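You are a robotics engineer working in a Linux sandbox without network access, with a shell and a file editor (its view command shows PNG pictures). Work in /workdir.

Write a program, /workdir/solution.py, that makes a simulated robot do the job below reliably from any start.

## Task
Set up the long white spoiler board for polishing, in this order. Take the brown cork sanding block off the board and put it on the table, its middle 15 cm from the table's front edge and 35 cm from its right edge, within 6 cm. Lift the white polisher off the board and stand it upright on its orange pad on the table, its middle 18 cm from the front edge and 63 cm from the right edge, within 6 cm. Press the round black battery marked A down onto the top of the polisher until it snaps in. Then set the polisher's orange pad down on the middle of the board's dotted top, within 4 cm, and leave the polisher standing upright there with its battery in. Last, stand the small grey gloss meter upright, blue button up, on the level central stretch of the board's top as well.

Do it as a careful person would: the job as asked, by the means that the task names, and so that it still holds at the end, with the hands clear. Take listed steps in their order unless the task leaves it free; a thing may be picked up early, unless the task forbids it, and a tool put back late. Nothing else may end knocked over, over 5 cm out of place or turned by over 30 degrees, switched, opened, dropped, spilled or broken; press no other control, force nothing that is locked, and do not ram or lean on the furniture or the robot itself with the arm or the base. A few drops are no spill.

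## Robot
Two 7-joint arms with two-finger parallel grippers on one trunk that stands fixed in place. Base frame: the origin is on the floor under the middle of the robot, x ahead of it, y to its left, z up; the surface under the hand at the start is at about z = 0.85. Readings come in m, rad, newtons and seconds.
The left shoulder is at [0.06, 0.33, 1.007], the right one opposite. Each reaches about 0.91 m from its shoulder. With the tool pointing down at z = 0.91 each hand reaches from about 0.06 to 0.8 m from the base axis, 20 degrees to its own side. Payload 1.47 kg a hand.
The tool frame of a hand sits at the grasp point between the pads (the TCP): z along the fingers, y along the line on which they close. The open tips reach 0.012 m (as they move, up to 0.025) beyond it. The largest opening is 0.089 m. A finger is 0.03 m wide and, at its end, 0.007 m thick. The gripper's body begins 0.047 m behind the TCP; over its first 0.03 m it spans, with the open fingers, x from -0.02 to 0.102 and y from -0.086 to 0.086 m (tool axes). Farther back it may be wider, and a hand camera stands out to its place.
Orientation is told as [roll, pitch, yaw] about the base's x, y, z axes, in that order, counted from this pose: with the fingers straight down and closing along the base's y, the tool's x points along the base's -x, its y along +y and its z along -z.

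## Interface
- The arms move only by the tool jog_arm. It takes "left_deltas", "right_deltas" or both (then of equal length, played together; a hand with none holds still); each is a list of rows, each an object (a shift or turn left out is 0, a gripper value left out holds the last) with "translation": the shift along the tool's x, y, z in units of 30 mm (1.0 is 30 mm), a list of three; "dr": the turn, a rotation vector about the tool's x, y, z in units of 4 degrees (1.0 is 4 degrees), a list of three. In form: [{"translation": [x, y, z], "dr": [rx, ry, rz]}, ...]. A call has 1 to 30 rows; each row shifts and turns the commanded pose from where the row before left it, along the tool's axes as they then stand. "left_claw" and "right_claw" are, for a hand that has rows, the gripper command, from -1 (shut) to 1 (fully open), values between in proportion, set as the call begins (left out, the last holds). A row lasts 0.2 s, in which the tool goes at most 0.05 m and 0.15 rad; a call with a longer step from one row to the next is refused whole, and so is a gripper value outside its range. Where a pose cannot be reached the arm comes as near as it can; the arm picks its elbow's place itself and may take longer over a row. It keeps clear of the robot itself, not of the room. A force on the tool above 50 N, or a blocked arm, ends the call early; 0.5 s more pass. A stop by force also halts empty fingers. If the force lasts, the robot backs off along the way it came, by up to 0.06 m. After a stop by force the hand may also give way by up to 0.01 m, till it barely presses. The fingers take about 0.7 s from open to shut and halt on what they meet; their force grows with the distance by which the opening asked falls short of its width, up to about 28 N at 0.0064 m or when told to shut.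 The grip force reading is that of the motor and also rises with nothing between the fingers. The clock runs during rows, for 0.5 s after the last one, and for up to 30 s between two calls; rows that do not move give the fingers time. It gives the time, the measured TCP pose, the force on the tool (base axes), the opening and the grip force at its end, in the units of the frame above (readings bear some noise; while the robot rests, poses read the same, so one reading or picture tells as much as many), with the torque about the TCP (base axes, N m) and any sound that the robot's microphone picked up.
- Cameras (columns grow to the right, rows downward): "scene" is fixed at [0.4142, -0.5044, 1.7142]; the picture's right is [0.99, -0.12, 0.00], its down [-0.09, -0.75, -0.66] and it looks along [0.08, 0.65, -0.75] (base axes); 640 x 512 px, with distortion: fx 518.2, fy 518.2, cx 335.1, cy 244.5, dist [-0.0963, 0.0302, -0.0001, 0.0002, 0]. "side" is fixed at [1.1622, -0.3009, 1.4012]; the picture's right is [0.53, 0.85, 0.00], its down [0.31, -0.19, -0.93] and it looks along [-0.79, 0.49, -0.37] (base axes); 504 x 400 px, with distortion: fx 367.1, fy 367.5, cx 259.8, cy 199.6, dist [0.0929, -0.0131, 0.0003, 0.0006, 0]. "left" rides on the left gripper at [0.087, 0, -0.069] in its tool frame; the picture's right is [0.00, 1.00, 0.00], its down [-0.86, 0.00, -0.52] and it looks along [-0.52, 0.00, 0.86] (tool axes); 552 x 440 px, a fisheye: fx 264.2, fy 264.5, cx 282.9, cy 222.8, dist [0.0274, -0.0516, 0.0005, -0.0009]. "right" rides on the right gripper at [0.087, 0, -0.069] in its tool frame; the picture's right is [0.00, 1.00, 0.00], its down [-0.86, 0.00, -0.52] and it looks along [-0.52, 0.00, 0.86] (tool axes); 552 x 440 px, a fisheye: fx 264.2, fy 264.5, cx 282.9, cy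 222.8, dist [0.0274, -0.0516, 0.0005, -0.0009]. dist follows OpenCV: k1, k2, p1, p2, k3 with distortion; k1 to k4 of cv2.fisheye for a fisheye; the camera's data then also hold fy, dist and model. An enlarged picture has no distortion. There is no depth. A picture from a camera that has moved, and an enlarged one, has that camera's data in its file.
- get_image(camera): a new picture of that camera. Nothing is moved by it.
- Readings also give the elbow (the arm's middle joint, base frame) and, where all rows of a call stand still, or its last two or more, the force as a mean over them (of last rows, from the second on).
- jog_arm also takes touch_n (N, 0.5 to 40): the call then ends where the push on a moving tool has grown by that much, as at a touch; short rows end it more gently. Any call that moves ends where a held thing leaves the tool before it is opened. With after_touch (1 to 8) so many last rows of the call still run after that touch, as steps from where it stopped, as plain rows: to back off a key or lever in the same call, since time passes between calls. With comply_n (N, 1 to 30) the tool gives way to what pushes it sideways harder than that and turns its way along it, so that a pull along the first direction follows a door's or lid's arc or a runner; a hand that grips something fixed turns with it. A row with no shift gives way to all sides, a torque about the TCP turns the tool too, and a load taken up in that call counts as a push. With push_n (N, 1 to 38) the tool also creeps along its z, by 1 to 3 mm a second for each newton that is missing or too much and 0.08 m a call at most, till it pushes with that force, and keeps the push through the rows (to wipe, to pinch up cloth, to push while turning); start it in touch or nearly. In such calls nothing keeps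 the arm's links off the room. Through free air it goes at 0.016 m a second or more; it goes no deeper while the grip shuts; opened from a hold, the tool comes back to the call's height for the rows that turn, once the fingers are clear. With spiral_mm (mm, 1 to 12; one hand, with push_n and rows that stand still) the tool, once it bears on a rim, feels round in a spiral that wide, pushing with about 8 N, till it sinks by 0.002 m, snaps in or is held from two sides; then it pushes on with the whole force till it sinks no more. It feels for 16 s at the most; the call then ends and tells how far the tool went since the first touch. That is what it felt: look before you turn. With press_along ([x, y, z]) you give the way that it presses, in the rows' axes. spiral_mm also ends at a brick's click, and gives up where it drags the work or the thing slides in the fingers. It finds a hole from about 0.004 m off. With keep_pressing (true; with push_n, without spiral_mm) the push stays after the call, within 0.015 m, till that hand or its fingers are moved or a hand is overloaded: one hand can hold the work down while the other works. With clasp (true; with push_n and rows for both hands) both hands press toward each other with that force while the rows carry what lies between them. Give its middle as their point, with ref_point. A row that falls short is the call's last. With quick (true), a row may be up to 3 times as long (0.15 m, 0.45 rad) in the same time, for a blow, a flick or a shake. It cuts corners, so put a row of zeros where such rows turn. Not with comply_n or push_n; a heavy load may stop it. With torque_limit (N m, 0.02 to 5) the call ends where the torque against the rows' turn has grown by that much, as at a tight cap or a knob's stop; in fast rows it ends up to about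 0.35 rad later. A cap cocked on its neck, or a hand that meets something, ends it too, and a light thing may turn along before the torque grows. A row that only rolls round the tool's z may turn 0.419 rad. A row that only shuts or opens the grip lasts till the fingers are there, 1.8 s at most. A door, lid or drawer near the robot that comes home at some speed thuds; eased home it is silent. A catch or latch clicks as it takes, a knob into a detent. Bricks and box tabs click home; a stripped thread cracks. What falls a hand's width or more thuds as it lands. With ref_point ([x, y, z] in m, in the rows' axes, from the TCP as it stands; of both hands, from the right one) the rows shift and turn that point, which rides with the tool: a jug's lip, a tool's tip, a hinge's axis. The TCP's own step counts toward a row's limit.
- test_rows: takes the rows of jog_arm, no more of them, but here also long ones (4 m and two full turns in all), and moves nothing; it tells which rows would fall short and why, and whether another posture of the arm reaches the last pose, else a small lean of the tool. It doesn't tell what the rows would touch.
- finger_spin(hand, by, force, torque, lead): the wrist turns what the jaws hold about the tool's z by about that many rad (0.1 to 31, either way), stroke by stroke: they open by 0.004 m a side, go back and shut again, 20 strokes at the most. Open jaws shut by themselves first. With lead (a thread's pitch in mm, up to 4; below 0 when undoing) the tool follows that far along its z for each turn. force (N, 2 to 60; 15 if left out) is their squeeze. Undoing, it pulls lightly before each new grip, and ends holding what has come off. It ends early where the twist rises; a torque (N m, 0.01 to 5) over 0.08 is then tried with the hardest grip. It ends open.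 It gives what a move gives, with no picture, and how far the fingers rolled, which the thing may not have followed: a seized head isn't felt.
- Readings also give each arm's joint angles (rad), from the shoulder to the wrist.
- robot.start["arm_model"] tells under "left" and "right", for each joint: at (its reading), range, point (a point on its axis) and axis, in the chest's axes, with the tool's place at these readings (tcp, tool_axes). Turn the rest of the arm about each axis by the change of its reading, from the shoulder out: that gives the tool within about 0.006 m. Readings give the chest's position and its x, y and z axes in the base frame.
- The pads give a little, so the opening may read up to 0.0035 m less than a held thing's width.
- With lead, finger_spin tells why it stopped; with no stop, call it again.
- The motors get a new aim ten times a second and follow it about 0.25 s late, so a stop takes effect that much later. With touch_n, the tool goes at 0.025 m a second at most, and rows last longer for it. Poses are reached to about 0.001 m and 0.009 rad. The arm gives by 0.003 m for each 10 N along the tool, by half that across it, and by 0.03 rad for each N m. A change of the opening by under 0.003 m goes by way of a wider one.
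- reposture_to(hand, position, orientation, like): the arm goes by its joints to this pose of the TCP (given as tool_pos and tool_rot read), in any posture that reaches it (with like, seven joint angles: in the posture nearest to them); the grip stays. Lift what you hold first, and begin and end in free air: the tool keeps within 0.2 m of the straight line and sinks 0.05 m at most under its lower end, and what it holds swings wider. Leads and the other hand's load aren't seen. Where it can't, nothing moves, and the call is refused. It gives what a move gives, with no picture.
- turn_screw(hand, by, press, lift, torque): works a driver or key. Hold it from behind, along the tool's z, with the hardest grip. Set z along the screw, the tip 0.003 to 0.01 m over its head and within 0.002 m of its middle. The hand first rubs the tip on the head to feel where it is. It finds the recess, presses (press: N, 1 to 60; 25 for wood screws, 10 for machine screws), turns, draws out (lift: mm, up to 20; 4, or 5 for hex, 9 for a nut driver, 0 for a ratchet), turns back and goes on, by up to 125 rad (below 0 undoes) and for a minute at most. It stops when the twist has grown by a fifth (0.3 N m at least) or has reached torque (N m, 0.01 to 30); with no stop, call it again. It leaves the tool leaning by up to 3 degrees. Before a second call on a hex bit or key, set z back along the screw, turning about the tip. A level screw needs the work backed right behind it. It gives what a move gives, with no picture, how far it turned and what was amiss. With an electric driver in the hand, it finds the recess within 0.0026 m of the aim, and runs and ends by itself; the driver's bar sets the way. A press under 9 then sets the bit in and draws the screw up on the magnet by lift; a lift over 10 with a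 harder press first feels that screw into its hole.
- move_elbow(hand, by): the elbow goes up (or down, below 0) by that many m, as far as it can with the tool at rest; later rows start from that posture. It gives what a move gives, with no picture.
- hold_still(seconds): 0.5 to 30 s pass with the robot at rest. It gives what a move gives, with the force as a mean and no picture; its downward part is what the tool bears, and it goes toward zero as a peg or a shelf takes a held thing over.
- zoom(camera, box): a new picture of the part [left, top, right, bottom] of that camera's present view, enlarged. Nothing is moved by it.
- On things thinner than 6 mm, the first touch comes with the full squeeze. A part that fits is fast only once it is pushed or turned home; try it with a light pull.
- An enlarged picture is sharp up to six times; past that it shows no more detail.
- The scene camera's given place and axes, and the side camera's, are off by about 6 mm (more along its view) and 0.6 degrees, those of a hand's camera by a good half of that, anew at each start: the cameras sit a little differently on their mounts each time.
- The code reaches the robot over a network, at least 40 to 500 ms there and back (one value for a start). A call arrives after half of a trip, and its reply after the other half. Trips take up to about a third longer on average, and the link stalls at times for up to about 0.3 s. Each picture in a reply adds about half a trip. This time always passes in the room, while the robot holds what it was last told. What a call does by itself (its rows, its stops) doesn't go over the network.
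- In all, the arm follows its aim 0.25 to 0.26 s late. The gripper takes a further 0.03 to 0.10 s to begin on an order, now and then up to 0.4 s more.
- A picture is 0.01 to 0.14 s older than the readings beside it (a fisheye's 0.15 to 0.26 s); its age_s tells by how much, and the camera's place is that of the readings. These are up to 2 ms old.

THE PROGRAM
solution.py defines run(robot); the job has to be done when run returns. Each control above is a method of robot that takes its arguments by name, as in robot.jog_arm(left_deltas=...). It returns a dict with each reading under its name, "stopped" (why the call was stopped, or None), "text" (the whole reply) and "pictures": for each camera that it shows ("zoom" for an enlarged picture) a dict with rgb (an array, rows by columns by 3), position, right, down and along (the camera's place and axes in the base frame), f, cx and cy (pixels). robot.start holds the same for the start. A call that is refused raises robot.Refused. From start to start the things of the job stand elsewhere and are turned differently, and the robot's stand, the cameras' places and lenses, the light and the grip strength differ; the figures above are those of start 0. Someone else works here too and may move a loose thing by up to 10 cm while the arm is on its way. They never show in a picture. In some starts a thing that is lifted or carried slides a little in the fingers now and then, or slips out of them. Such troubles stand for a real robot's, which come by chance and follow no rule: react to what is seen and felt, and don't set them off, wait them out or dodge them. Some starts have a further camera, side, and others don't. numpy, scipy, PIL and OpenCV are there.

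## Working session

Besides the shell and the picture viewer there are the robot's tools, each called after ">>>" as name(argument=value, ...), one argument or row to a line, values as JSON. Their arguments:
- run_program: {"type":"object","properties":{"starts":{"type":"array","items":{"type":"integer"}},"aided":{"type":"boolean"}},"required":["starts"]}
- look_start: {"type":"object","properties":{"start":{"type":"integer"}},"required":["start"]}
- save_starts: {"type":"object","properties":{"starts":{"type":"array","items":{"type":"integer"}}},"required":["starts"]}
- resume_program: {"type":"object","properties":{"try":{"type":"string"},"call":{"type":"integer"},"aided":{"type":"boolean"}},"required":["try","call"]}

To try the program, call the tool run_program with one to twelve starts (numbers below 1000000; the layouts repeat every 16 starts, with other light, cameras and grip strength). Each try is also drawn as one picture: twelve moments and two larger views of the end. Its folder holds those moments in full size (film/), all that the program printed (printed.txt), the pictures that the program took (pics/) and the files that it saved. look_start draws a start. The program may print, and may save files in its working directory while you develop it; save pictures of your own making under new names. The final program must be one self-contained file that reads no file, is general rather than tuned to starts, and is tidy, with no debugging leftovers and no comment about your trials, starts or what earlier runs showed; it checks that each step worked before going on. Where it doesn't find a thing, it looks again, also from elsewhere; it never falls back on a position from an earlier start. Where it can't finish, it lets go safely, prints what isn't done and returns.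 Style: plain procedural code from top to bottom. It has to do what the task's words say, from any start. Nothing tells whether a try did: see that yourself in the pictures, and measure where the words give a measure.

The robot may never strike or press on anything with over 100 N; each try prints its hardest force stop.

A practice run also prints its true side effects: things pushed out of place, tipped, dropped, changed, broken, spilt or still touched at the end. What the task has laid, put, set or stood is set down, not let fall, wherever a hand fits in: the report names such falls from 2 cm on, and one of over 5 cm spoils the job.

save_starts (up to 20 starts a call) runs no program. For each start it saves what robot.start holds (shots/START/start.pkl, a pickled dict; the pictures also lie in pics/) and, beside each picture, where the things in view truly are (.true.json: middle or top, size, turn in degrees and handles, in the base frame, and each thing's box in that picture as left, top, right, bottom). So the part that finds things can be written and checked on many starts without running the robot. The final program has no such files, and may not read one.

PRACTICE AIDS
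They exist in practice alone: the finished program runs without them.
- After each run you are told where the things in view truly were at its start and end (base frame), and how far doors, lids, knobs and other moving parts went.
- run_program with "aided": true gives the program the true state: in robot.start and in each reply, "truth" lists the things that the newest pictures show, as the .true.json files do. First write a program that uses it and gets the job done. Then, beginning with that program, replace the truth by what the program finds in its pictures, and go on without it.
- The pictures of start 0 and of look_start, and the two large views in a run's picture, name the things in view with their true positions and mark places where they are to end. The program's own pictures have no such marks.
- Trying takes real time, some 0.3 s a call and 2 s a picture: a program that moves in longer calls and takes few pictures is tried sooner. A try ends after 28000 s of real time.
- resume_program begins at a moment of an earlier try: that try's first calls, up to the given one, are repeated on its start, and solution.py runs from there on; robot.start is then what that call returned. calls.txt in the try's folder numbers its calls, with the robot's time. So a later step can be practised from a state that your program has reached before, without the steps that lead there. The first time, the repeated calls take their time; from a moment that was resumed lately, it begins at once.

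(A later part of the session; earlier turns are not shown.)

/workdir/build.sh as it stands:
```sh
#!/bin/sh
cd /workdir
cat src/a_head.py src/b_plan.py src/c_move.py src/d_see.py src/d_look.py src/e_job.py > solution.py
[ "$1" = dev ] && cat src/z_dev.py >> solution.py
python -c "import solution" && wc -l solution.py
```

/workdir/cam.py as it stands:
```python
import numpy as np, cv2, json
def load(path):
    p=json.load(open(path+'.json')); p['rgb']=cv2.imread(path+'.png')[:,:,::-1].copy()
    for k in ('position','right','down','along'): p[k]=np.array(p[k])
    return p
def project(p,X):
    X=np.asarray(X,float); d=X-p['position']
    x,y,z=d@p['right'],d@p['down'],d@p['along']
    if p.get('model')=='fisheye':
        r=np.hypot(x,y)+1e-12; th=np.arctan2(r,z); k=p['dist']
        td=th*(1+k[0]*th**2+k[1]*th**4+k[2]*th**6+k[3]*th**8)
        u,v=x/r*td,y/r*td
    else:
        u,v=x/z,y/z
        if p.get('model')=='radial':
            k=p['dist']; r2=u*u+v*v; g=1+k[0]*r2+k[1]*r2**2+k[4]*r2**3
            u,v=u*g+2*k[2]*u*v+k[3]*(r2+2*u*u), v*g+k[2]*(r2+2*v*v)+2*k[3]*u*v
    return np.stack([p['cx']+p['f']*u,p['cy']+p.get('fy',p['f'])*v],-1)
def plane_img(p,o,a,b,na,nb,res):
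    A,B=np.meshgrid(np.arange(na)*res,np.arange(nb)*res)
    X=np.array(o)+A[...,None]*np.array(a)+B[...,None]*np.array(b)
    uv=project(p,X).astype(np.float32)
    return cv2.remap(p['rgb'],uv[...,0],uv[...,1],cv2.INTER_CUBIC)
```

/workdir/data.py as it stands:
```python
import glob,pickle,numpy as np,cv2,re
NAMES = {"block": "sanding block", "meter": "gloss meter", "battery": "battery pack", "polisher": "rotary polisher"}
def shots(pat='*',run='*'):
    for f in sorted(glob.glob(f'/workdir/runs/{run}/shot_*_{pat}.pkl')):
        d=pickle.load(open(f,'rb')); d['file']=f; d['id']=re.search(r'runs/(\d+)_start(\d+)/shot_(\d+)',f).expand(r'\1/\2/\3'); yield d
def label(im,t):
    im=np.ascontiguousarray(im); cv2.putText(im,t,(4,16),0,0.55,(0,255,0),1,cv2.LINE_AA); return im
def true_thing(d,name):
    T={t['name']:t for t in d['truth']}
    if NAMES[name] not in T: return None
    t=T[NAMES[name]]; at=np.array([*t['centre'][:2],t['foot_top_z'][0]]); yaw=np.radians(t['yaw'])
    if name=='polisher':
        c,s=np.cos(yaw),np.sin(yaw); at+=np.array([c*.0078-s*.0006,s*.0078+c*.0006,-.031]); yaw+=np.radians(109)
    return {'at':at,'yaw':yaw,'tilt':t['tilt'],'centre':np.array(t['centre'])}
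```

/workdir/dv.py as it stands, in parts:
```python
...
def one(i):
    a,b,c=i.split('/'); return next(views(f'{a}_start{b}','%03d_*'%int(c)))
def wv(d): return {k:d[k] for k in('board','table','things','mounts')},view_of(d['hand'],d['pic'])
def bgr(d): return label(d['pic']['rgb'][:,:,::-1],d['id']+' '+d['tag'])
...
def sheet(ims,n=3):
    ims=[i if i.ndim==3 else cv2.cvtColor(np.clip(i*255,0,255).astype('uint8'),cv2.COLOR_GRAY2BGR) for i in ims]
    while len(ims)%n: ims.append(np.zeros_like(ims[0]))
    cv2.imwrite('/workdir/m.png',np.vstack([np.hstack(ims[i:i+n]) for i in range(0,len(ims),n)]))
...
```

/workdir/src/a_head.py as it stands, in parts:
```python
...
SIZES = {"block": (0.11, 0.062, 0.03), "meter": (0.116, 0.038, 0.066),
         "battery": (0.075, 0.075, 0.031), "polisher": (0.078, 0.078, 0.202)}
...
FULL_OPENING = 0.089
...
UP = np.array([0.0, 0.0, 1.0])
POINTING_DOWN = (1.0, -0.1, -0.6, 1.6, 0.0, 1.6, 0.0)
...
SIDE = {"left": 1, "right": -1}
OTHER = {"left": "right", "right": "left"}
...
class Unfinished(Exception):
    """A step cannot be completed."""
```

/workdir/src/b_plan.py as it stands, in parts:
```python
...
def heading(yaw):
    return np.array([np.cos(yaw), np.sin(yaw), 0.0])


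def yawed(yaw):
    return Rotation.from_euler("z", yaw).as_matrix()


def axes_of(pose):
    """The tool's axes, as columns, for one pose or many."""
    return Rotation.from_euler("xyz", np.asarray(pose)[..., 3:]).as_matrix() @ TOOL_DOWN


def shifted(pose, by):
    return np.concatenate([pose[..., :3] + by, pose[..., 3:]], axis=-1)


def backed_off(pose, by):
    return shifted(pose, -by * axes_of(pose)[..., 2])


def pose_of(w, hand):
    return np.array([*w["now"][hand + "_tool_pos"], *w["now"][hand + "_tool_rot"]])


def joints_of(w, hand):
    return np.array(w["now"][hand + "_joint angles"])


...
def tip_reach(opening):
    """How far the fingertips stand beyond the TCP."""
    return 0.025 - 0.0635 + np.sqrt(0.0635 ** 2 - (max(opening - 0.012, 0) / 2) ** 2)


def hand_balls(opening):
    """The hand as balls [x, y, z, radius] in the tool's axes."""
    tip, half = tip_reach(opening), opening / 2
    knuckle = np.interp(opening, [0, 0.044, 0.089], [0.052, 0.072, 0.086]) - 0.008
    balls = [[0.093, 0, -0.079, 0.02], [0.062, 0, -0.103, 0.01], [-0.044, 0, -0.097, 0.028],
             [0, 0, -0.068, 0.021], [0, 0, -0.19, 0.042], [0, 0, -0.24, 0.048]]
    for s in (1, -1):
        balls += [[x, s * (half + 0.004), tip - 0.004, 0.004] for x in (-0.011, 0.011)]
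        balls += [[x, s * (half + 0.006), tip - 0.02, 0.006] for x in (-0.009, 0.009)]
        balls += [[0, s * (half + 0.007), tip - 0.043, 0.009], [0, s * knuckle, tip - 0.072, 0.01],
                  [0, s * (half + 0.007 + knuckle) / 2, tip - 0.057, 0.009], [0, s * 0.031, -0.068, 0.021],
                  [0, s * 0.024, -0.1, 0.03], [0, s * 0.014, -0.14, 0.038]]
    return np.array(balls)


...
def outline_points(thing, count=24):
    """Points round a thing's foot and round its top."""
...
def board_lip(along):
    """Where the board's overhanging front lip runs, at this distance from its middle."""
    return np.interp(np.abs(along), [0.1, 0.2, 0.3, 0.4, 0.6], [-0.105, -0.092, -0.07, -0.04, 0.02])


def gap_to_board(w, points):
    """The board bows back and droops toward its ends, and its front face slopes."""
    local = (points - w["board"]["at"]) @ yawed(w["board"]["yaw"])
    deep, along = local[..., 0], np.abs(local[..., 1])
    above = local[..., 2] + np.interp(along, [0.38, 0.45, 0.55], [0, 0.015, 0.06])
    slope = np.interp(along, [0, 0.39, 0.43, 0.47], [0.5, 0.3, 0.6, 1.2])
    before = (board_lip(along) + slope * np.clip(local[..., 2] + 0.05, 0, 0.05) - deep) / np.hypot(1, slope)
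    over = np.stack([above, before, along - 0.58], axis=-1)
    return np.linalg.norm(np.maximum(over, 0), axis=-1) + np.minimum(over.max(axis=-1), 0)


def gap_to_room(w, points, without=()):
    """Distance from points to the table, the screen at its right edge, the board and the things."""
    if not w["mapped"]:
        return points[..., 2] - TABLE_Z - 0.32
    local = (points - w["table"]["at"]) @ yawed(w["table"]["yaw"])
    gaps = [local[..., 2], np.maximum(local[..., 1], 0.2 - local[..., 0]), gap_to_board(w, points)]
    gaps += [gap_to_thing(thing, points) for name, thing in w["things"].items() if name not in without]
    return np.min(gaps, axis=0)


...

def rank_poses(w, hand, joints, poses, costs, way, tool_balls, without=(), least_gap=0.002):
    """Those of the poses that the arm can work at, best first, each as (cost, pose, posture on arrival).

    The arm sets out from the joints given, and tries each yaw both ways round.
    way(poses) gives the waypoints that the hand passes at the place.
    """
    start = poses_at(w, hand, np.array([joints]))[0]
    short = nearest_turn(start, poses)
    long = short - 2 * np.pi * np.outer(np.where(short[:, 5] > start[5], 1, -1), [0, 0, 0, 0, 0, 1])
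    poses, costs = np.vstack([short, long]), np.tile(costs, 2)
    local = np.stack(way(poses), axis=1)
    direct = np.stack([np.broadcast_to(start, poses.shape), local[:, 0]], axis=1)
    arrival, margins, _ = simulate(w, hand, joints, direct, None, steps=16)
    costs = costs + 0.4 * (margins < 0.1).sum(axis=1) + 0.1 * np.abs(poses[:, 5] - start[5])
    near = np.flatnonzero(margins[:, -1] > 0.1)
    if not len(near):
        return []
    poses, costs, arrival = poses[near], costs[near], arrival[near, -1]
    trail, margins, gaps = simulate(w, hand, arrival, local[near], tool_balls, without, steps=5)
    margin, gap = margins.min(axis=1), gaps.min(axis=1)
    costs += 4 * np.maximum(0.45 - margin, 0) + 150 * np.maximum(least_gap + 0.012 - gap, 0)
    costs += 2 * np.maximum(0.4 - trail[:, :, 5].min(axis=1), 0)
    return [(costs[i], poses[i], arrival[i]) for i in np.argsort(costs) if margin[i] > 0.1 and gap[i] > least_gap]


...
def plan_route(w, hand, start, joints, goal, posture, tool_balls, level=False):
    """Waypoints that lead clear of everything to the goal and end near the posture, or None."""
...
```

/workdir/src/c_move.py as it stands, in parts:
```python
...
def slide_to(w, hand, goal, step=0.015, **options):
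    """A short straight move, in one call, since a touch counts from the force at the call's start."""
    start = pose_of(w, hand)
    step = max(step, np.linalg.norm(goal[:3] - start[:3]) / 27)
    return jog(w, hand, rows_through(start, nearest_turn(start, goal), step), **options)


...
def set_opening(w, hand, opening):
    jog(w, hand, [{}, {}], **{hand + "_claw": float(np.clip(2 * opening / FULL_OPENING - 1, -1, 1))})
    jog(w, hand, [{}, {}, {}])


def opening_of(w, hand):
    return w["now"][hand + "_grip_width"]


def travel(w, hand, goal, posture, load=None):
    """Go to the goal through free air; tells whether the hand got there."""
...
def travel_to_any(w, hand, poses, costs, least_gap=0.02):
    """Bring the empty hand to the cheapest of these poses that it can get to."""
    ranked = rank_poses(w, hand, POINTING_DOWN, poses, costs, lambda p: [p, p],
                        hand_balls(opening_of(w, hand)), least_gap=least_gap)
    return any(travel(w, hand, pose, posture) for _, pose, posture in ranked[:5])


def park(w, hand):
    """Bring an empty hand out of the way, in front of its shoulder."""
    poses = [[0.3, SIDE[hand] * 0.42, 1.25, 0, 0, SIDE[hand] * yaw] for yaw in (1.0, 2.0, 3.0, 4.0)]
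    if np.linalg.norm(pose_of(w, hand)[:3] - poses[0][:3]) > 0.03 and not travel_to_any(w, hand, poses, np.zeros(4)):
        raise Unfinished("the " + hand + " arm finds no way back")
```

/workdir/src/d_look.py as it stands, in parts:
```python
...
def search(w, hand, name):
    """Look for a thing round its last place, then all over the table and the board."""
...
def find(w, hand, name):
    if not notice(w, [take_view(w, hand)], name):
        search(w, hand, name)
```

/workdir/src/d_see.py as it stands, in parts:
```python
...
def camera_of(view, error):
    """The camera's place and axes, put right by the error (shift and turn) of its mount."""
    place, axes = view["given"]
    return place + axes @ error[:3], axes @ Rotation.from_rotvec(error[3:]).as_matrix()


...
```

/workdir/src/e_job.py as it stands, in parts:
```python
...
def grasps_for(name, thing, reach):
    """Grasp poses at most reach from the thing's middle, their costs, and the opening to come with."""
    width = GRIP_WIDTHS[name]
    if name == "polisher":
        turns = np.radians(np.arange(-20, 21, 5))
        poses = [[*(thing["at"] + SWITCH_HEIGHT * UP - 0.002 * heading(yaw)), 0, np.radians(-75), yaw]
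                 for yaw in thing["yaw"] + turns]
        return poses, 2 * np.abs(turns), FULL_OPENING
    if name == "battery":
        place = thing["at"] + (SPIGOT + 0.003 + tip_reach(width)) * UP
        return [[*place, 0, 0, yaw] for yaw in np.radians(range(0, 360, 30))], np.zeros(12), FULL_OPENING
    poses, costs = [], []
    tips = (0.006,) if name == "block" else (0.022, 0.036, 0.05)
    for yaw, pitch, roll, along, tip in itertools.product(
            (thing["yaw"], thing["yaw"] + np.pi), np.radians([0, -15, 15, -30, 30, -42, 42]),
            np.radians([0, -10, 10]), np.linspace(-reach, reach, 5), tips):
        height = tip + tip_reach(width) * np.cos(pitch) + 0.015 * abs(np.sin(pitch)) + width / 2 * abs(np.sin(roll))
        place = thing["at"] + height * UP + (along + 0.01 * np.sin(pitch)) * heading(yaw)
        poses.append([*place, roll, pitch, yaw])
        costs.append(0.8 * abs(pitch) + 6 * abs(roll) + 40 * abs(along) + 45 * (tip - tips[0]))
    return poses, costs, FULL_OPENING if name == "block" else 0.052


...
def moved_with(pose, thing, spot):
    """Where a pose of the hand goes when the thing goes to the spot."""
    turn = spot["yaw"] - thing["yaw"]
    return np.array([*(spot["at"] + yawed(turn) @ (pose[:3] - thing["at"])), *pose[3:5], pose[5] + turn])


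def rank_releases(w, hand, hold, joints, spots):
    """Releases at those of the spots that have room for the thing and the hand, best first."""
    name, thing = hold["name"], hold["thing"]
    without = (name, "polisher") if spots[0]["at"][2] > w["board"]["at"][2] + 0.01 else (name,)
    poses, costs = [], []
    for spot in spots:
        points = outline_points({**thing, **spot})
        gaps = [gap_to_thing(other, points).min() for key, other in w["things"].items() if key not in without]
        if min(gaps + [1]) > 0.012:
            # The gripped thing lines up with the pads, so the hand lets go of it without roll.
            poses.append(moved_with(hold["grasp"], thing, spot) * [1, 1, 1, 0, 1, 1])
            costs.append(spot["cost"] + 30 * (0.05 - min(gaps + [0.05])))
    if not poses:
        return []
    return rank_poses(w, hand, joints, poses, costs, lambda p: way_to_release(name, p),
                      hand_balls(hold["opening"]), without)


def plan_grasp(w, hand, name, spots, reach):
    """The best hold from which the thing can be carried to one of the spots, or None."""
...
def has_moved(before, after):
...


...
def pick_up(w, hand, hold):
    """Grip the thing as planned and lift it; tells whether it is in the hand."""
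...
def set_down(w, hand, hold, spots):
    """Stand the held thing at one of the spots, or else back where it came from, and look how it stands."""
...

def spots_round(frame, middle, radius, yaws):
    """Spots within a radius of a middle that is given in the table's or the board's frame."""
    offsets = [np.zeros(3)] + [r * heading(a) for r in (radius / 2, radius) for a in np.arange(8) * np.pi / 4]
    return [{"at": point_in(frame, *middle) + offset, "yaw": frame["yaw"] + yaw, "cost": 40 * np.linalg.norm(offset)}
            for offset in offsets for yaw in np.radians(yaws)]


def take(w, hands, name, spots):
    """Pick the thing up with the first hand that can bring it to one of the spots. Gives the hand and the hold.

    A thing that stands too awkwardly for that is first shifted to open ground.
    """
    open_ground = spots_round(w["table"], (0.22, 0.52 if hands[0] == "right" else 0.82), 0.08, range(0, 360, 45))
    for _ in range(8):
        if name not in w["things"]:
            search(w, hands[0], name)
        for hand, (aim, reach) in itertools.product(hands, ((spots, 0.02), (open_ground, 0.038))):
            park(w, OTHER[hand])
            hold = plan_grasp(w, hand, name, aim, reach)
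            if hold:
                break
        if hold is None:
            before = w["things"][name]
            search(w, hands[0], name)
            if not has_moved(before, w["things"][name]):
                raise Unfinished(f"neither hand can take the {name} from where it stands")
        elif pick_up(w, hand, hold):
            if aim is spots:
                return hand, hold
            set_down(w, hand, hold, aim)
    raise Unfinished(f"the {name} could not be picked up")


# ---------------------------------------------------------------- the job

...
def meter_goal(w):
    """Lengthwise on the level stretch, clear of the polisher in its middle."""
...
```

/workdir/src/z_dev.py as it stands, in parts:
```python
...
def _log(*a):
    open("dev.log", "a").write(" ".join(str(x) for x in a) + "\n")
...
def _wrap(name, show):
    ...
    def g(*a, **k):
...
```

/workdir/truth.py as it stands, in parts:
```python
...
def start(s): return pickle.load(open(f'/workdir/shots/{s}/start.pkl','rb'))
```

View /workdir/m.png

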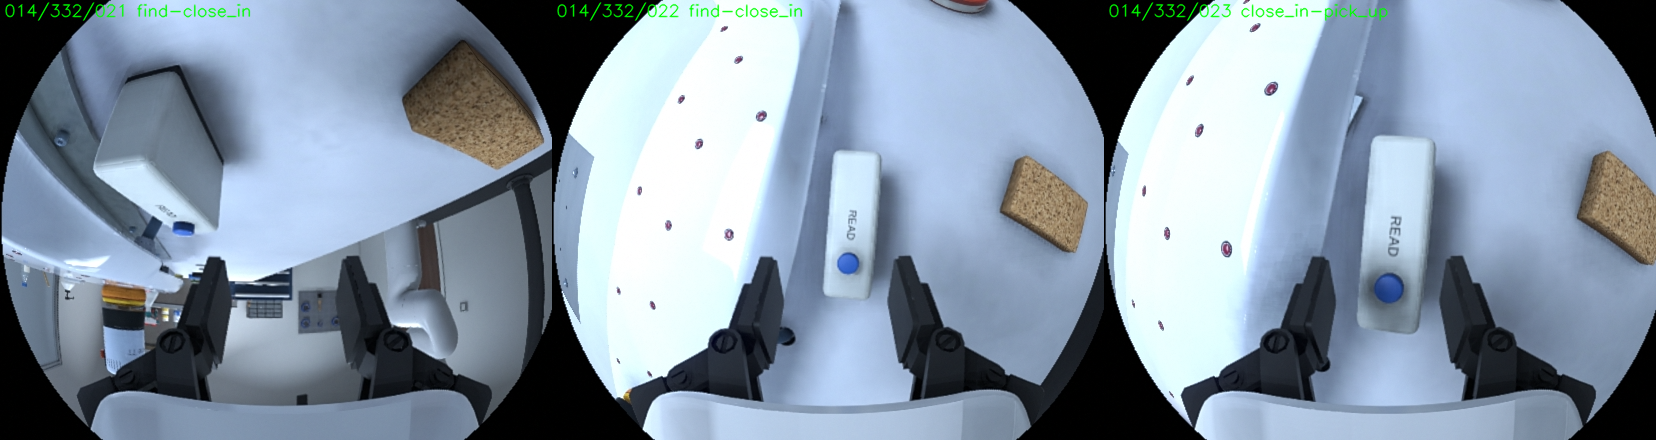

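```bash
cd /workdir; cat > t15.py <<'E'
from dv import *
def cam(w,v):
    place,axes=camera_of(v,w['mounts'][v['hand']]); return {**v['lens'],'position':place,'right':axes[:,0],'down':axes[:,1],'along':axes[:,2]}
if __name__=='__main__':
  ims=[]
  for i,b in(('014/332/21',(.705,.24)),('014/332/23',(.705,.24)),('013/214/22',(.705,.24)),('013/214/29',(.705,.24))):
    d=one(i); w,v=wv(d); print(i,w['board']['at'],w['board']['yaw']); im=cv2.resize(bgr(d),None,fx=1.45,fy=1.45,interpolation=cv2.INTER_CUBIC)
    ys=np.arange(-.55,0,.01)
    for z,col in((.91,(0,0,255)),(.925,(0,200,0))):
        P=np.c_[b[0]+board_lip(ys),b[1]+ys,np.full(len(ys),z)]
        for u in (project(cam(w,v),P)+.5)*1.45-.5:
            if np.isfinite(u).all() and abs(u).max()<2000: cv2.circle(im,(int(u[0]*16),int(u[1]*16)),22,col,-1,cv2.LINE_AA,4)
    ims.append(im)
  sheet(ims,2)
  w={'board':{'at':np.array([.705,.24,.96]),'yaw':0}}
  for p in([0.5836,-0.0288,0.9437,-.171,.525,1.918],[0.5815,-0.024,0.943,-.176,.732,1.908],[0.5839,-0.0329,0.9441,-.175,.736,1.923],[0.6415,-0.2089,0.9325,.175,.262,-1.395]):
    p=np.array(p); B=hand_balls(.052); P=p[:3]+B[:,:3]@axes_of(p).T; g=gap_to_board(w,P)-B[:,3]
    print([(B[k].round(3).tolist(),P[k].round(3).tolist(),round(float(g[k]),4)) for k in np.argsort(g)[:2]])
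E
python t15.py
```

```text
014/332/21 [0.703 0.239 0.96 ] 0.0
014/332/23 [0.703 0.239 0.96 ] 0.0
013/214/22 [0.704 0.239 0.96 ] 0.0
013/214/29 [0.704 0.239 0.96 ] 0.0
[([-0.011, -0.03, 0.018, 0.004], [0.613, -0.015, 0.927], 0.0132), ([0.011, -0.03, 0.018, 0.004], [0.62, -0.033, 0.938], 0.0145)]
[([-0.011, -0.03, 0.018, 0.004], [0.612, -0.013, 0.927], 0.0134), ([0.011, -0.03, 0.018, 0.004], [0.618, -0.029, 0.941], 0.0164)]
[([-0.011, -0.03, 0.018, 0.004], [0.615, -0.022, 0.928], 0.0133), ([0.011, -0.03, 0.018, 0.004], [0.62, -0.037, 0.942], 0.0161)]
[([-0.011, 0.03, 0.018, 0.004], [0.675, -0.211, 0.918], 0.0051), ([0.011, 0.03, 0.018, 0.004], [0.671, -0.19, 0.923], 0.0052)]
```

View /workdir/m.png

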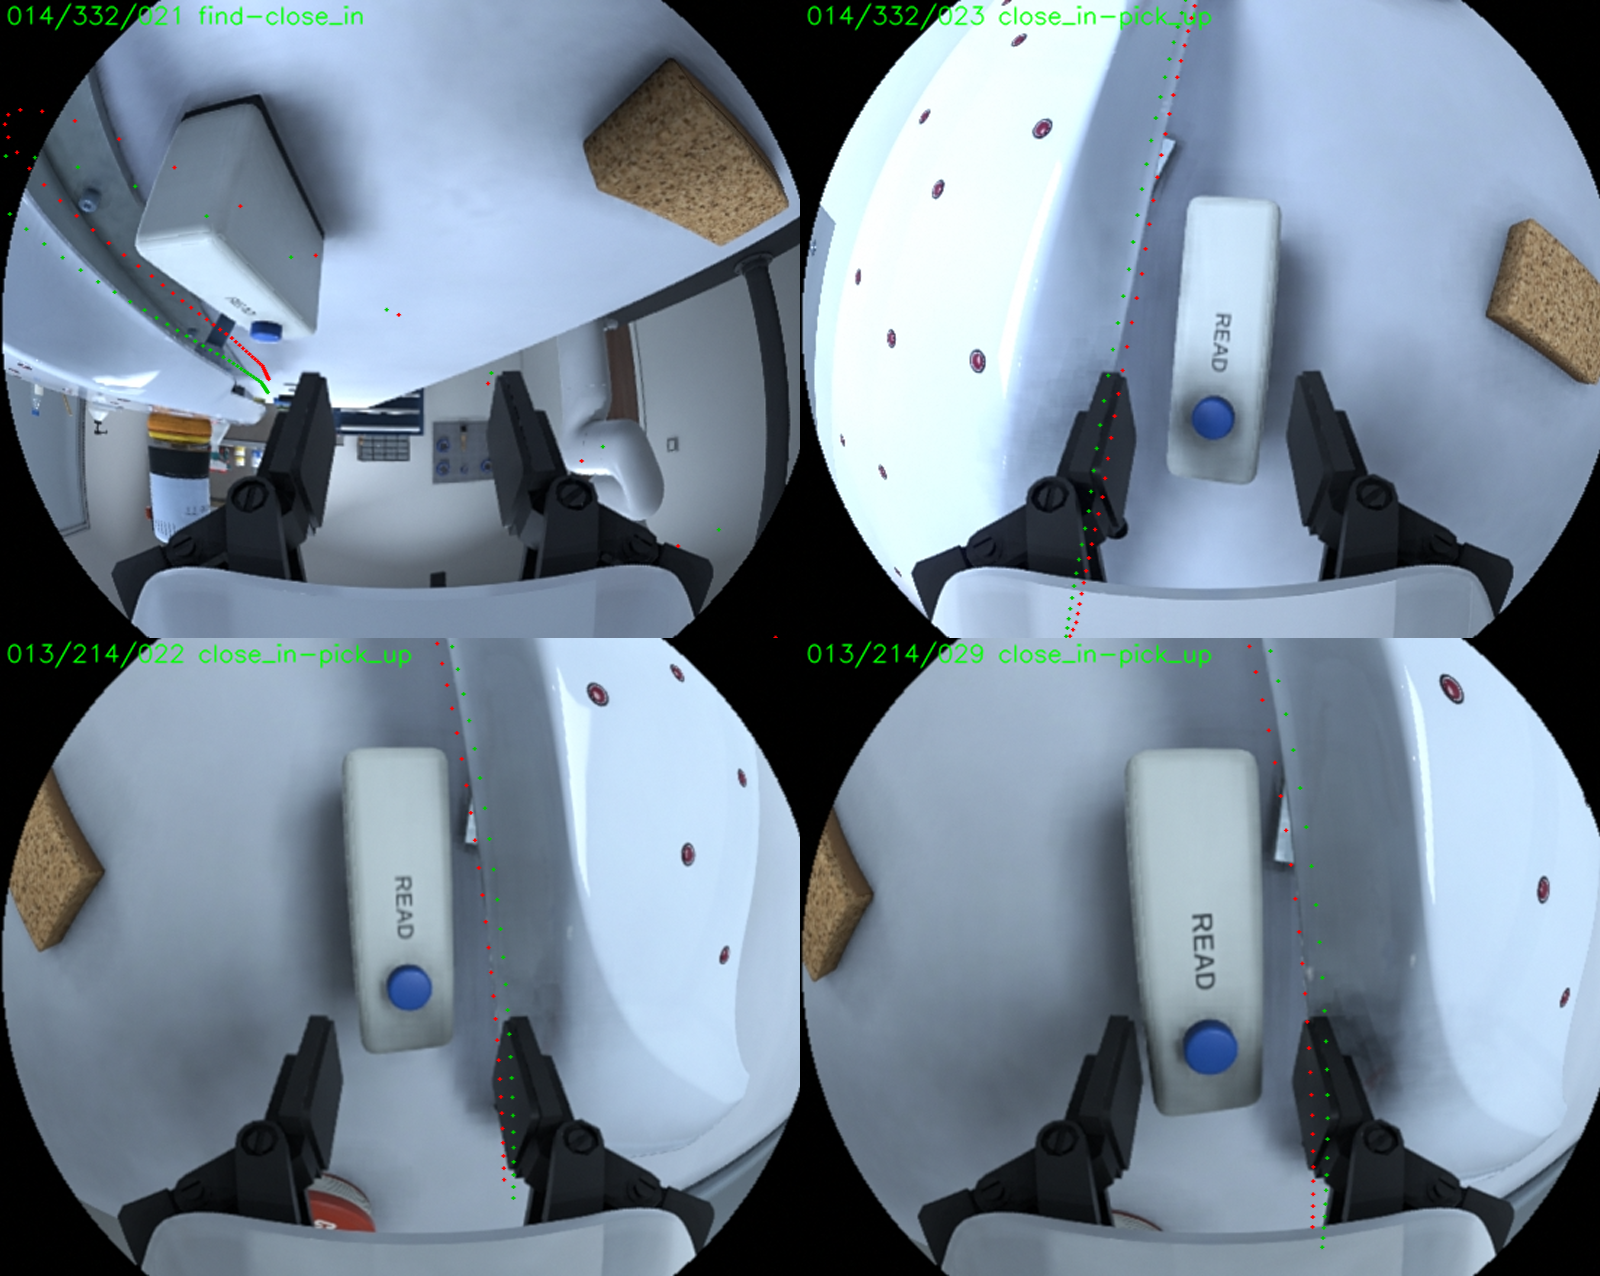

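```bash
cd /workdir; cat src/a_head.py src/b_plan.py src/c_move.py > solution.py; cat >> solution.py <<'E'
def run(robot):
    b=np.array([.705,.24,.96])
    w={"robot": robot, "now": robot.start, "arms": robot.start["arm_model"], "mapped": True, "board":{"at":b,"yaw":0.},"table":{"at":b-[.445,.74,.11],"yaw":0.},
       "things":{"polisher":{"at":b+[-.0285,-.186,0],"yaw":0,"size":SIZES["polisher"]}}}
    for hand,alongs in(("left",(0,.06,.12,.18,.24,.30,.36,.42)),("right",(-.33,-.39,-.45,-.50,-.55))):
        park(w,OTHER[hand]); set_opening(w,hand,0)
        for k,a in enumerate(alongs):
            yaw=-np.sign(a)*np.arctan((board_lip(abs(a)+.03)-board_lip(abs(a)-.03))/.06)
            n=heading(yaw); base=np.array([b[0]+board_lip(a),b[1]+a,0]); out=[]
            top=np.r_[base-.05*n+1.02*UP,0,0,yaw]
            if k==0: travel_to_any(w,hand,[top],np.zeros(1))
            else: slide_to(w,hand,top,.03)
            for z in(.952,.94,.925,.905) if abs(a)<.44 else (.94,.925,.905,.89):
                p=np.r_[base-.04*n+(z+.025)*UP,0,0,yaw]; slide_to(w,hand,p,.02)
                t=slide_to(w,hand,shifted(p,.07*n),.002,touch_n=2); q=pose_of(w,hand); f=w["now"][hand+"_contact_force"]
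                c=q[:3]+.015*n-b
                out.append("z%.3f:(%.4f,%.3f)%s"%(q[2]-.025,c[0],c[1],"f%.0f"%np.hypot(*f[:2]) if t else "none"))
                slide_to(w,hand,p,.02)
            slide_to(w,hand,top,.03)
            print(a,"model %.3f"%board_lip(a)," ".join(out))
E
echo
```

```text
(no output)
```

>>> run_program(
  starts=[215],
  aided=true,
)

```text
start 215: the program ran to its end; ended at 431 s after 189 calls; force stops 0; side effects: none; picture: runs/015_start215/film.png
truly, at the start (base frame, m): sanding block middle [0.698, 0.408, 0.975], turned 3.0 degrees; front table strip top [0.39, 0.48, 0.85], turned -90.0 degrees; rotary polisher middle [0.68, 0.061, 1.077], turned -121.0 degrees; spoiler top top [0.705, 0.24, 0.96], turned -90.0 degrees; gloss meter middle [0.383, -0.022, 0.883], turned -26.0 degrees; read button middle [0.408, -0.034, 0.919], slid to -0.0 (shut 0.0, open 0.003); polisher switch middle [0.71, 0.034, 1.078], slid to -0.0 (shut 0.0, open 0.01); speed dial middle [0.715, 0.059, 1.078], turned to 50.0 degrees (shut 0.0, open 100.0); yellow backing plate middle [0.676, 0.054, 0.985], turned to 0.0 degrees (shut 0.0, open 360.0); orange polishing pad middle [0.676, 0.054, 0.97], turned -90.0 degrees
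truly, at the end (base frame, m): sanding block middle [0.698, 0.408, 0.975], turned 3.0 degrees; front table strip top [0.39, 0.48, 0.85], turned -90.0 degrees; rotary polisher middle [0.68, 0.061, 1.077], turned -121.0 degrees; spoiler top top [0.705, 0.24, 0.96], turned -90.0 degrees; gloss meter middle [0.383, -0.022, 0.883], turned -26.0 degrees; tin lid middle [0.595, -0.41, 0.877], turned -115.0 degrees; compound tin middle [0.595, -0.41, 0.865], turned -115.0 degrees; polisher switch middle [0.71, 0.034, 1.078], slid to -0.0 (shut 0.0, open 0.01); yellow backing plate middle [0.676, 0.054, 0.985], turned to 0.0 degrees (shut 0.0, open 360.0); orange polishing pad middle [0.676, 0.054, 0.97], turned -90.0 degrees; speed dial middle [0.715, 0.059, 1.078], turned to 50.0 degrees (shut 0.0, open 100.0); read button middle [0.408, -0.034, 0.919], slid to -0.0 (shut 0.0, open 0.003); battery pack middle [0.42, 0.32, 0.865], turned -90.0 degrees
truly, parts that move: read button slides from 0 (shut) to 3 (open) mm: -0 at the start, -0 to -0 on the way, -0 at the end; polisher switch slides from 0 (shut) to 10 (open) mm: -0 at the start, -0 to -0 on the way, -0 at the end; speed dial turns from 0 (shut) to 100 (open) degrees: 50 at the start, 50 to 50 on the way, 50 at the end; yellow backing plate turns from 0 (shut) to 360 (open) degrees: 0 at the start, 0 to 0 on the way, 0 at the end; emergency stop slides from 0 (shut) to 6 (open) mm: 0 at the start, 0 to 0 on the way, 0 at the end; clear button slides from 0 (shut) to 3 (open) mm: -0 at the start, -0 to -0 on the way, -0 at the end; lamp test button slides from 0 (shut) to 3 (open) mm: -0 at the start, -0 to -0 on the way, -0 at the end; target dial turns from 0 (shut) to 110 (open) degrees: 0 at the start, 0 to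 0 on the way, 0 at the end
0 model -0.105 z0.952:(-0.0960,0.000)f1 z0.942:(-0.1026,0.001)f0 z0.925:(-0.1027,-0.000)f1 z0.907:(-0.1029,0.000)f1
0.06 model -0.105 z0.952:(-0.0912,0.059)f1 z0.940:(-0.0985,0.061)f1 z0.925:(-0.0982,0.059)f1 z0.905:(-0.0982,0.061)f1
0.12 model -0.102 z0.953:(-0.0852,0.120)f0 z0.940:(-0.0937,0.118)f1 z0.927:(-0.0935,0.120)f1 z0.904:(-0.0939,0.119)f0
0.18 model -0.095 z0.953:(-0.0786,0.175)f0 z0.941:(-0.0886,0.178)f0 z0.925:(-0.0938,0.179)f1 z0.905:(-0.0938,0.180)f1
0.24 model -0.083 z0.952:(-0.0703,0.236)f1 z0.942:(-0.0800,0.238)f0 z0.926:(-0.0867,0.242)f1 z0.904:(-0.0866,0.241)f1
0.3 model -0.070 z0.953:(-0.0586,0.297)f0 z0.941:(-0.0663,0.301)f0 z0.924:(-0.0740,0.302)f1 z0.906:(-0.0738,0.302)f1
0.36 model -0.052 z0.952:(-0.0436,0.359)f1 z0.940:(-0.0483,0.359)f1 z0.925:(-0.0548,0.360)f1 z0.905:(-0.0553,0.362)f1
0.42 model -0.034 z0.988:(-0.0666,0.394)none z0.975:(-0.0553,0.394)none z0.957:(-0.0459,0.394)none z0.939:(-0.0377,0.395)none
-0.33 model -0.061 z0.952:(-0.0520,-0.328)f2 z0.939:(-0.0592,-0.329)f1 z0.927:(-0.0639,-0.332)f1 z0.905:(-0.0652,-0.331)f1
-0.39 model -0.043 z0.952:(-0.0338,-0.388)f1 z0.939:(-0.0379,-0.389)f1 z0.926:(-0.0425,-0.390)f1 z0.905:(-0.0457,-0.390)f0
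-0.45 model -0.025 z0.941:(-0.0070,-0.445)f1 z0.925:(-0.0186,-0.449)f0 z0.903:(-0.0240,-0.451)f0 z0.890:(-0.0236,-0.451)f1
-0.5 model -0.010 z0.941:(0.0316,-0.489)none z0.924:(0.0152,-0.492)f1 z0.904:(-0.0036,-0.499)f1 z0.891:(-0.0062,-0.500)f1
-0.55 model 0.005 z0.940:(0.0499,-0.536)none z0.924:(0.0486,-0.537)none z0.905:(0.0473,-0.536)none z0.891:(0.0240,-0.544)f0
```

```bash
cd /workdir; cat src/a_head.py src/b_plan.py src/c_move.py > solution.py; cat >> solution.py <<'E'
def run(robot):
    b=np.array([.705,.24,.96])
    w={"robot": robot, "now": robot.start, "arms": robot.start["arm_model"], "mapped": True, "board":{"at":b,"yaw":0.},"table":{"at":b-[.445,.74,.11],"yaw":0.},
       "things":{"polisher":{"at":b+[-.0285,-.186,0],"yaw":0,"size":SIZES["polisher"]}}}
    hand="left"; park(w,"right"); set_opening(w,hand,0.048); x0=b[0]-.0937
    top=np.r_[x0-.1,b[1]+.12,1.03,0,0,np.pi/2]; travel_to_any(w,hand,[top],np.zeros(1))
    o=opening_of(w,hand); print("opening",o,"tip",tip_reach(o))
    for z in np.arange(.938,.86,-.007):
        p=np.r_[x0-(.055 if z>.9 else .09),b[1]+.12,z+tip_reach(o),0,0,np.pi/2]; slide_to(w,hand,p,.02)
        t=slide_to(w,hand,shifted(p,np.array([.05 if z>.9 else .07,0,0])),.002,touch_n=2); q=pose_of(w,hand)
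        B=hand_balls(o); P=B[:,:3]@axes_of(q).T+q[:3]; dz=np.clip(abs(P[:,2]-.936)-.006,0,1); m=(P[:,0]+np.sqrt(np.maximum(B[:,3]**2-dz**2,0))-q[0])[dz<B[:,3]+.003].max()
        print("tip z %.3f outer beyond pad %.4f model %.4f"%(q[2]-tip_reach(o),x0-q[0]-o/2,m-o/2),bool(t))
        slide_to(w,hand,p,.02)
    slide_to(w,hand,top,.02)
E
echo
```

```text
(no output)
```

>>> run_program(
  starts=[215],
  aided=true,
)

```text
start 215: the program ran to its end; ended at 92 s after 42 calls; force stops 0; side effects: none; picture: runs/016_start215/film.png
truly, at the start (base frame, m): sanding block middle [0.698, 0.408, 0.975], turned 3.0 degrees; front table strip top [0.39, 0.48, 0.85], turned -90.0 degrees; rotary polisher middle [0.68, 0.061, 1.077], turned -121.0 degrees; spoiler top top [0.705, 0.24, 0.96], turned -90.0 degrees; gloss meter middle [0.383, -0.022, 0.883], turned -26.0 degrees; read button middle [0.408, -0.034, 0.919], slid to -0.0 (shut 0.0, open 0.003); polisher switch middle [0.71, 0.034, 1.078], slid to -0.0 (shut 0.0, open 0.01); speed dial middle [0.715, 0.059, 1.078], turned to 50.0 degrees (shut 0.0, open 100.0); yellow backing plate middle [0.676, 0.054, 0.985], turned to 0.0 degrees (shut 0.0, open 360.0); orange polishing pad middle [0.676, 0.054, 0.97], turned -90.0 degrees
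truly, at the end (base frame, m): sanding block middle [0.698, 0.408, 0.975], turned 3.0 degrees; front table strip top [0.39, 0.48, 0.85], turned -90.0 degrees; rotary polisher middle [0.68, 0.061, 1.077], turned -121.0 degrees; spoiler top top [0.705, 0.24, 0.96], turned -90.0 degrees; gloss meter middle [0.383, -0.022, 0.883], turned -26.0 degrees; battery pack middle [0.42, 0.32, 0.865], turned -90.0 degrees; yellow backing plate middle [0.676, 0.054, 0.985], turned to 0.0 degrees (shut 0.0, open 360.0); orange polishing pad middle [0.676, 0.054, 0.97], turned -90.0 degrees; speed dial middle [0.715, 0.059, 1.078], turned to 50.0 degrees (shut 0.0, open 100.0); polisher switch middle [0.71, 0.034, 1.078], slid to -0.0 (shut 0.0, open 0.01); read button middle [0.408, -0.034, 0.919], slid to -0.0 (shut 0.0, open 0.003)
truly, parts that move: read button slides from 0 (shut) to 3 (open) mm: -0 at the start, -0 to -0 on the way, -0 at the end; polisher switch slides from 0 (shut) to 10 (open) mm: -0 at the start, -0 to -0 on the way, -0 at the end; speed dial turns from 0 (shut) to 100 (open) degrees: 50 at the start, 50 to 50 on the way, 50 at the end; yellow backing plate turns from 0 (shut) to 360 (open) degrees: 0 at the start, 0 to 0 on the way, 0 at the end
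opening 0.0479 tip 0.022410159251146276
tip z 0.940 outer beyond pad 0.0108 model 0.0077 True
tip z 0.929 outer beyond pad 0.0144 model 0.0081 True
tip z 0.924 outer beyond pad 0.0142 model 0.0117 True
tip z 0.916 outer beyond pad 0.0144 model 0.0121 True
tip z 0.910 outer beyond pad 0.0141 model 0.0120 True
tip z 0.903 outer beyond pad 0.0174 model 0.0150 True
tip z 0.897 outer beyond pad 0.0244 model 0.0160 True
tip z 0.889 outer beyond pad 0.0336 model 0.0320 True
tip z 0.882 outer beyond pad 0.0402 model 0.0410 True
tip z 0.874 outer beyond pad 0.0466 model 0.0501 True
tip z 0.869 outer beyond pad 0.0489 model 0.0513 True
tip z 0.860 outer beyond pad 0.0432 model 0.0511 True
```

```bash
cd /workdir; python - <<'E'
s=open('src/b_plan.py').read()
s=s.replace('''        balls += [[x, s * (half + 0.004), tip - 0.004, 0.004] for x in (-0.011, 0.011)]
        balls += [[x, s * (half + 0.006), tip - 0.02, 0.006] for x in (-0.009, 0.009)]
        balls += [[0, s * (half + 0.007), tip - 0.043, 0.009], [0, s * knuckle, tip - 0.072, 0.01],
''','''        balls += [[x, s * (half + 0.005), tip - 0.0045, 0.0045] for x in (-0.011, 0.011)]
        balls += [[x, s * (half + 0.007), tip - z, 0.0065] for x in (-0.009, 0.009) for z in (0.016, 0.029)]
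        balls += [[0, s * (half + 0.011), tip - 0.044, 0.011], [0, s * knuckle, tip - 0.072, 0.01],
''')
s=s.replace('''    return np.interp(np.abs(along), [0.1, 0.2, 0.3, 0.4, 0.6], [-0.105, -0.092, -0.07, -0.04, 0.02])''',
'''    return np.interp(np.abs(along), [0, 0.19, 0.24, 0.3, 0.39, 0.5, 0.55],
                     [-0.103, -0.095, -0.088, -0.075, -0.047, -0.007, 0.023])''')
i=s.index('def gap_to_board'); j=s.index('def gap_to_room')
s=s[:i]+'''def gap_to_board(w, points):
    """The board bows back and droops toward its ends, and its front face slopes down to the lip."""
    local = (points - w["board"]["at"]) @ yawed(w["board"]["yaw"])
    deep, along = local[..., 0], np.abs(local[..., 1])
    above = local[..., 2] + np.interp(along, [0.38, 0.45, 0.55], [0, 0.015, 0.06])
    over_lip = local[..., 2] + np.interp(along, [0.12, 0.18, 0.3, 0.39, 0.5], [0.018, 0.026, 0.026, 0.034, 0.055])
    slope = np.interp(along, [0.3, 0.36, 0.42, 0.5], [0.7, 0.42, 0.42, 0.9]) * (over_lip > 0)
    before = (board_lip(along) + slope * np.minimum(over_lip, 0.03) - deep) / np.hypot(1, slope)
    under = np.minimum(-over_lip - 0.015, -0.05 - deep)
    over = np.stack([np.maximum(above, under), before, along - 0.58], axis=-1)
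    return np.linalg.norm(np.maximum(over, 0), axis=-1) + np.minimum(over.max(axis=-1), 0)


'''+s[j:]
s=s.replace("without=(), least_gap=0.002):","without=(), least_gap=0.003):")
open('src/b_plan.py','w').write(s)

s=open('src/e_job.py').read()
i=s.index('    for yaw, pitch, roll, along, tip in'); j=s.index('    return poses, costs, FULL_OPENING if name')
s=s[:i]+'''    for yaw, pitch, along, tip in itertools.product(
            (thing["yaw"], thing["yaw"] + np.pi), np.radians([0, -15, 15, -30, 30, -42, 42]),
            np.linspace(-reach, reach, 5), tips):
        height = tip + tip_reach(width) * np.cos(pitch) + 0.015 * abs(np.sin(pitch))
        poses.append([*(thing["at"] + height * UP + (along + 0.01 * np.sin(pitch)) * heading(yaw)), 0, pitch, yaw])
        costs.append(0.8 * abs(pitch) + 40 * abs(along) + 45 * (tip - tips[0]))
'''+s[j:]
s=s.replace("(0.022, 0.036, 0.05)","(0.022, 0.033, 0.044)")
s=s.replace('''            # The gripped thing lines up with the pads, so the hand lets go of it without roll.
            poses.append(moved_with(hold["grasp"], thing, spot) * [1, 1, 1, 0, 1, 1])
''','''            poses.append(moved_with(hold["grasp"], thing, spot))
''')
s=s.replace('''def spots_round(''','''def nudge_meter(w, hand):
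    """Push the meter lengthwise, off its middle, so that its far end swings out from the board; tells if it could."""
    meter, to_board = w["things"]["meter"], heading(w["board"]["yaw"])
    inward = heading(meter["yaw"] + np.pi / 2)
    inward *= np.sign(inward @ to_board)
    choices = []
    for ahead in (heading(meter["yaw"]), -heading(meter["yaw"])):
        def way(p, ahead=ahead):
            return [shifted(backed_off(p, 0.07), 0.05 * UP), backed_off(p, 0.05), p, shifted(p, 0.1 * ahead),
                    shifted(backed_off(p, 0.01), 0.08 * ahead), shifted(backed_off(p, 0.07), 0.05 * ahead + 0.05 * UP)]

        poses = []
        for lean, skew in itertools.product(np.radians([45, 35]), np.radians([35, 45])):
            x, y, _ = inward * np.cos(skew) + ahead * np.sin(skew)
            tip = meter["at"] - 0.088 * ahead + 0.007 * inward + (0.009 + 0.015 * np.sin(lean)) * UP
            poses += [backed_off(np.array([*tip, 0, pitch, np.arctan2(y, x) + turn]), tip_reach(0))
                      for pitch, turn in ((-lean, 0), (lean, np.pi))]
        end = outline_points(meter) + 0.08 * ahead + 0.03 * UP - 0.02 * inward
        cost = 10 * ahead @ to_board + 100 * max(0.02 - gap_to_room(w, end, ("meter",)).min(), 0)
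        ranked = rank_poses(w, hand, POINTING_DOWN, poses, np.full(len(poses), cost), way, hand_balls(0), ("meter",))
        choices += [(cost, way(pose), posture) for cost, pose, posture in ranked[:3]]
    set_opening(w, hand, 0)
    for _, poses, posture in sorted(choices, key=lambda choice: choice[0]):
        if travel(w, hand, poses[0], posture):
            find(w, hand, "meter")
            if not has_moved(meter, w["things"]["meter"]):
                for pose in poses[1:4]:
                    if slide_to(w, hand, pose, 0.004, touch_n=8):
                        break
                short = pose_of(w, hand)[:3] - poses[3][:3]
                for pose in poses[4:]:
                    slide_to(w, hand, shifted(pose, short))
                search(w, hand, "meter")
            return True
    return False


def spots_round(''')
i=s.index('def take('); j=s.index('# ---------------------------------------------------------------- the job')
s=s[:i]+'''def take(w, hands, name, spots):
    """Pick the thing up with a hand that can bring it to one of the spots. Gives the hand and the hold.

    A thing that stands too awkwardly for that is first shifted to open ground.
    """
    hand, other = hands
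    open_ground = spots_round(w["table"], (0.2, 0.67 + 0.15 * SIDE[hand]), 0.08, range(0, 360, 45))
    for _ in range(10):
        park(w, other)
        if name not in w["things"]:
            search(w, hand, name)
        thing = w["things"][name]
        if hold := plan_grasp(w, hand, name, spots, 0.02):
            if pick_up(w, hand, hold):
                return hand, hold
        elif hold := plan_grasp(w, hand, name, open_ground, 0.036):
            if pick_up(w, hand, hold):
                set_down(w, hand, hold, open_ground)
        elif name != "meter" or not nudge_meter(w, hand):
            search(w, hand, name)
            if not has_moved(thing, w["things"][name]):
                hand, other = other, hand
    raise Unfinished(f"the {name} could not be picked up")


'''+s[j:]
open('src/e_job.py','w').write(s)
s=open('src/z_dev.py').read()
s+='''_wrap("nudge_meter", lambda r, w, hand: _log("NUDGE", r, w["things"]["meter"]))
'''
open('src/z_dev.py','w').write(s)
s=open('rep.py').read().replace("r'NO|","r'NO|NUDGE|").replace("'0.038'","'0.036'")
open('rep.py','w').write(s)
E
cat > t16.py <<'E'
from dv import *
import dv
exec(open('src/e_job.py').read(),dv.__dict__)
from truth import start
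d=one('014/332/20'); st=start(12)
w={k:d[k] for k in('board','table','things','mounts')}; w.update(mapped=True,arms=st['arm_model'],now=dict(d['now']),held=None)
w['things']['polisher']={**w['things']['polisher'],'at':w['board']['at']}
# left arm parked
p=one('014/332/21'); w['now']=dict(p['now']); w['now']['right_joint angles']=d['now']['right_joint angles']; w['now']['right_tool_pos']=d['now']['right_tool_pos']; w['now']['right_tool_rot']=d['now']['right_tool_rot']
og=dv.spots_round(w['table'],(.2,.52),.08,range(0,360,45)); spots=dv.meter_goal(w)['spots']
log=[]
dv.set_opening=lambda w,h,o: w['now'].__setitem__(h+'_grip_width',o)
def tr(w,hand,goal,posture,load=None):
    r=plan_route(w,hand,pose_of(w,hand),joints_of(w,hand),goal,posture,hand_balls(0)); log.append(goal); 
    if r is not None: raise StopIteration
    return False
dv.travel=tr
for along in(-.2,-.29,-.4,-.5):
  for g in(.03,.022,.012,0,-.015):
    sl=(board_lip(abs(along)+.03)-board_lip(abs(along)-.03))/.06; yaw=np.pi/2+np.arctan(sl)
    w['things']['meter']={'at':w['board']['at']+[board_lip(along)-(g+.019)*np.hypot(1,sl),along,-.11],'yaw':yaw,'size':SIZES['meter']}
    t=time.time(); h=dv.plan_grasp(w,'right','meter',spots,.02); k='direct'
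    if not h: h=dv.plan_grasp(w,'right','meter',og,.036); k='staged'
    if not h:
        try: dv.nudge_meter(w,'right'); k='NONE'; h={'grasp':np.zeros(1)}
        except StopIteration: k='nudge'; h={'grasp':log[-1]}
    print(along,g,k,h['grasp'].round(2),'%.1fs'%(time.time()-t))
E
./build.sh dev; OMP_NUM_THREADS=1 python t16.py
```

```text
1239 solution.py
-0.2 0.03 nudge [ 0.54 -0.09  1.    0.    0.61 -2.25] 3.2s
-0.2 0.022 nudge [ 0.55 -0.09  1.    0.    0.61 -2.25] 3.3s
-0.2 0.012 nudge [ 0.56 -0.09  1.    0.    0.61 -2.25] 2.6s
-0.2 0 nudge [ 0.57 -0.08  1.    0.    0.61 -2.42] 2.5s
-0.2 -0.015 nudge [ 0.57 -0.09  0.99  0.    0.79 -2.42] 2.9s
-0.29 0.03 nudge [ 0.57 -0.18  1.    0.    0.61 -2.11] 3.2s
-0.29 0.022 nudge [ 0.58 -0.18  1.    0.    0.61 -2.29] 2.8s
-0.29 0.012 nudge [ 0.59 -0.18  1.    0.    0.61 -2.29] 3.1s
-0.29 0 nudge [ 0.6  -0.18  1.    0.    0.61 -2.29] 2.9s
-0.29 -0.015 nudge [ 0.54  0.06  0.99  0.    0.79 -3.51] 2.1s
-0.4 0.03 staged [ 0.62 -0.2   0.92  0.    0.26 -1.24] 4.3s
-0.4 0.022 nudge [ 0.62 -0.29  1.    0.    0.61 -2.2 ] 3.1s
-0.4 0.012 nudge [ 0.63 -0.29  1.    0.    0.61 -2.2 ] 3.3s
-0.4 0 NONE [0.] 1.7s
-0.4 -0.015 NONE [0.] 1.9s
-0.5 0.03 direct [ 0.64 -0.27  0.9   0.    0.52 -1.12] 5.6s
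-0.5 0.022 direct [ 0.65 -0.26  0.92  0.    0.52 -4.26] 5.3s
-0.5 0.012 nudge [ 0.58 -0.16  1.    0.    0.61 -3.48] 2.5s
-0.5 0 NONE [0.] 2.0s
-0.5 -0.015 NONE [0.] 1.5s
```

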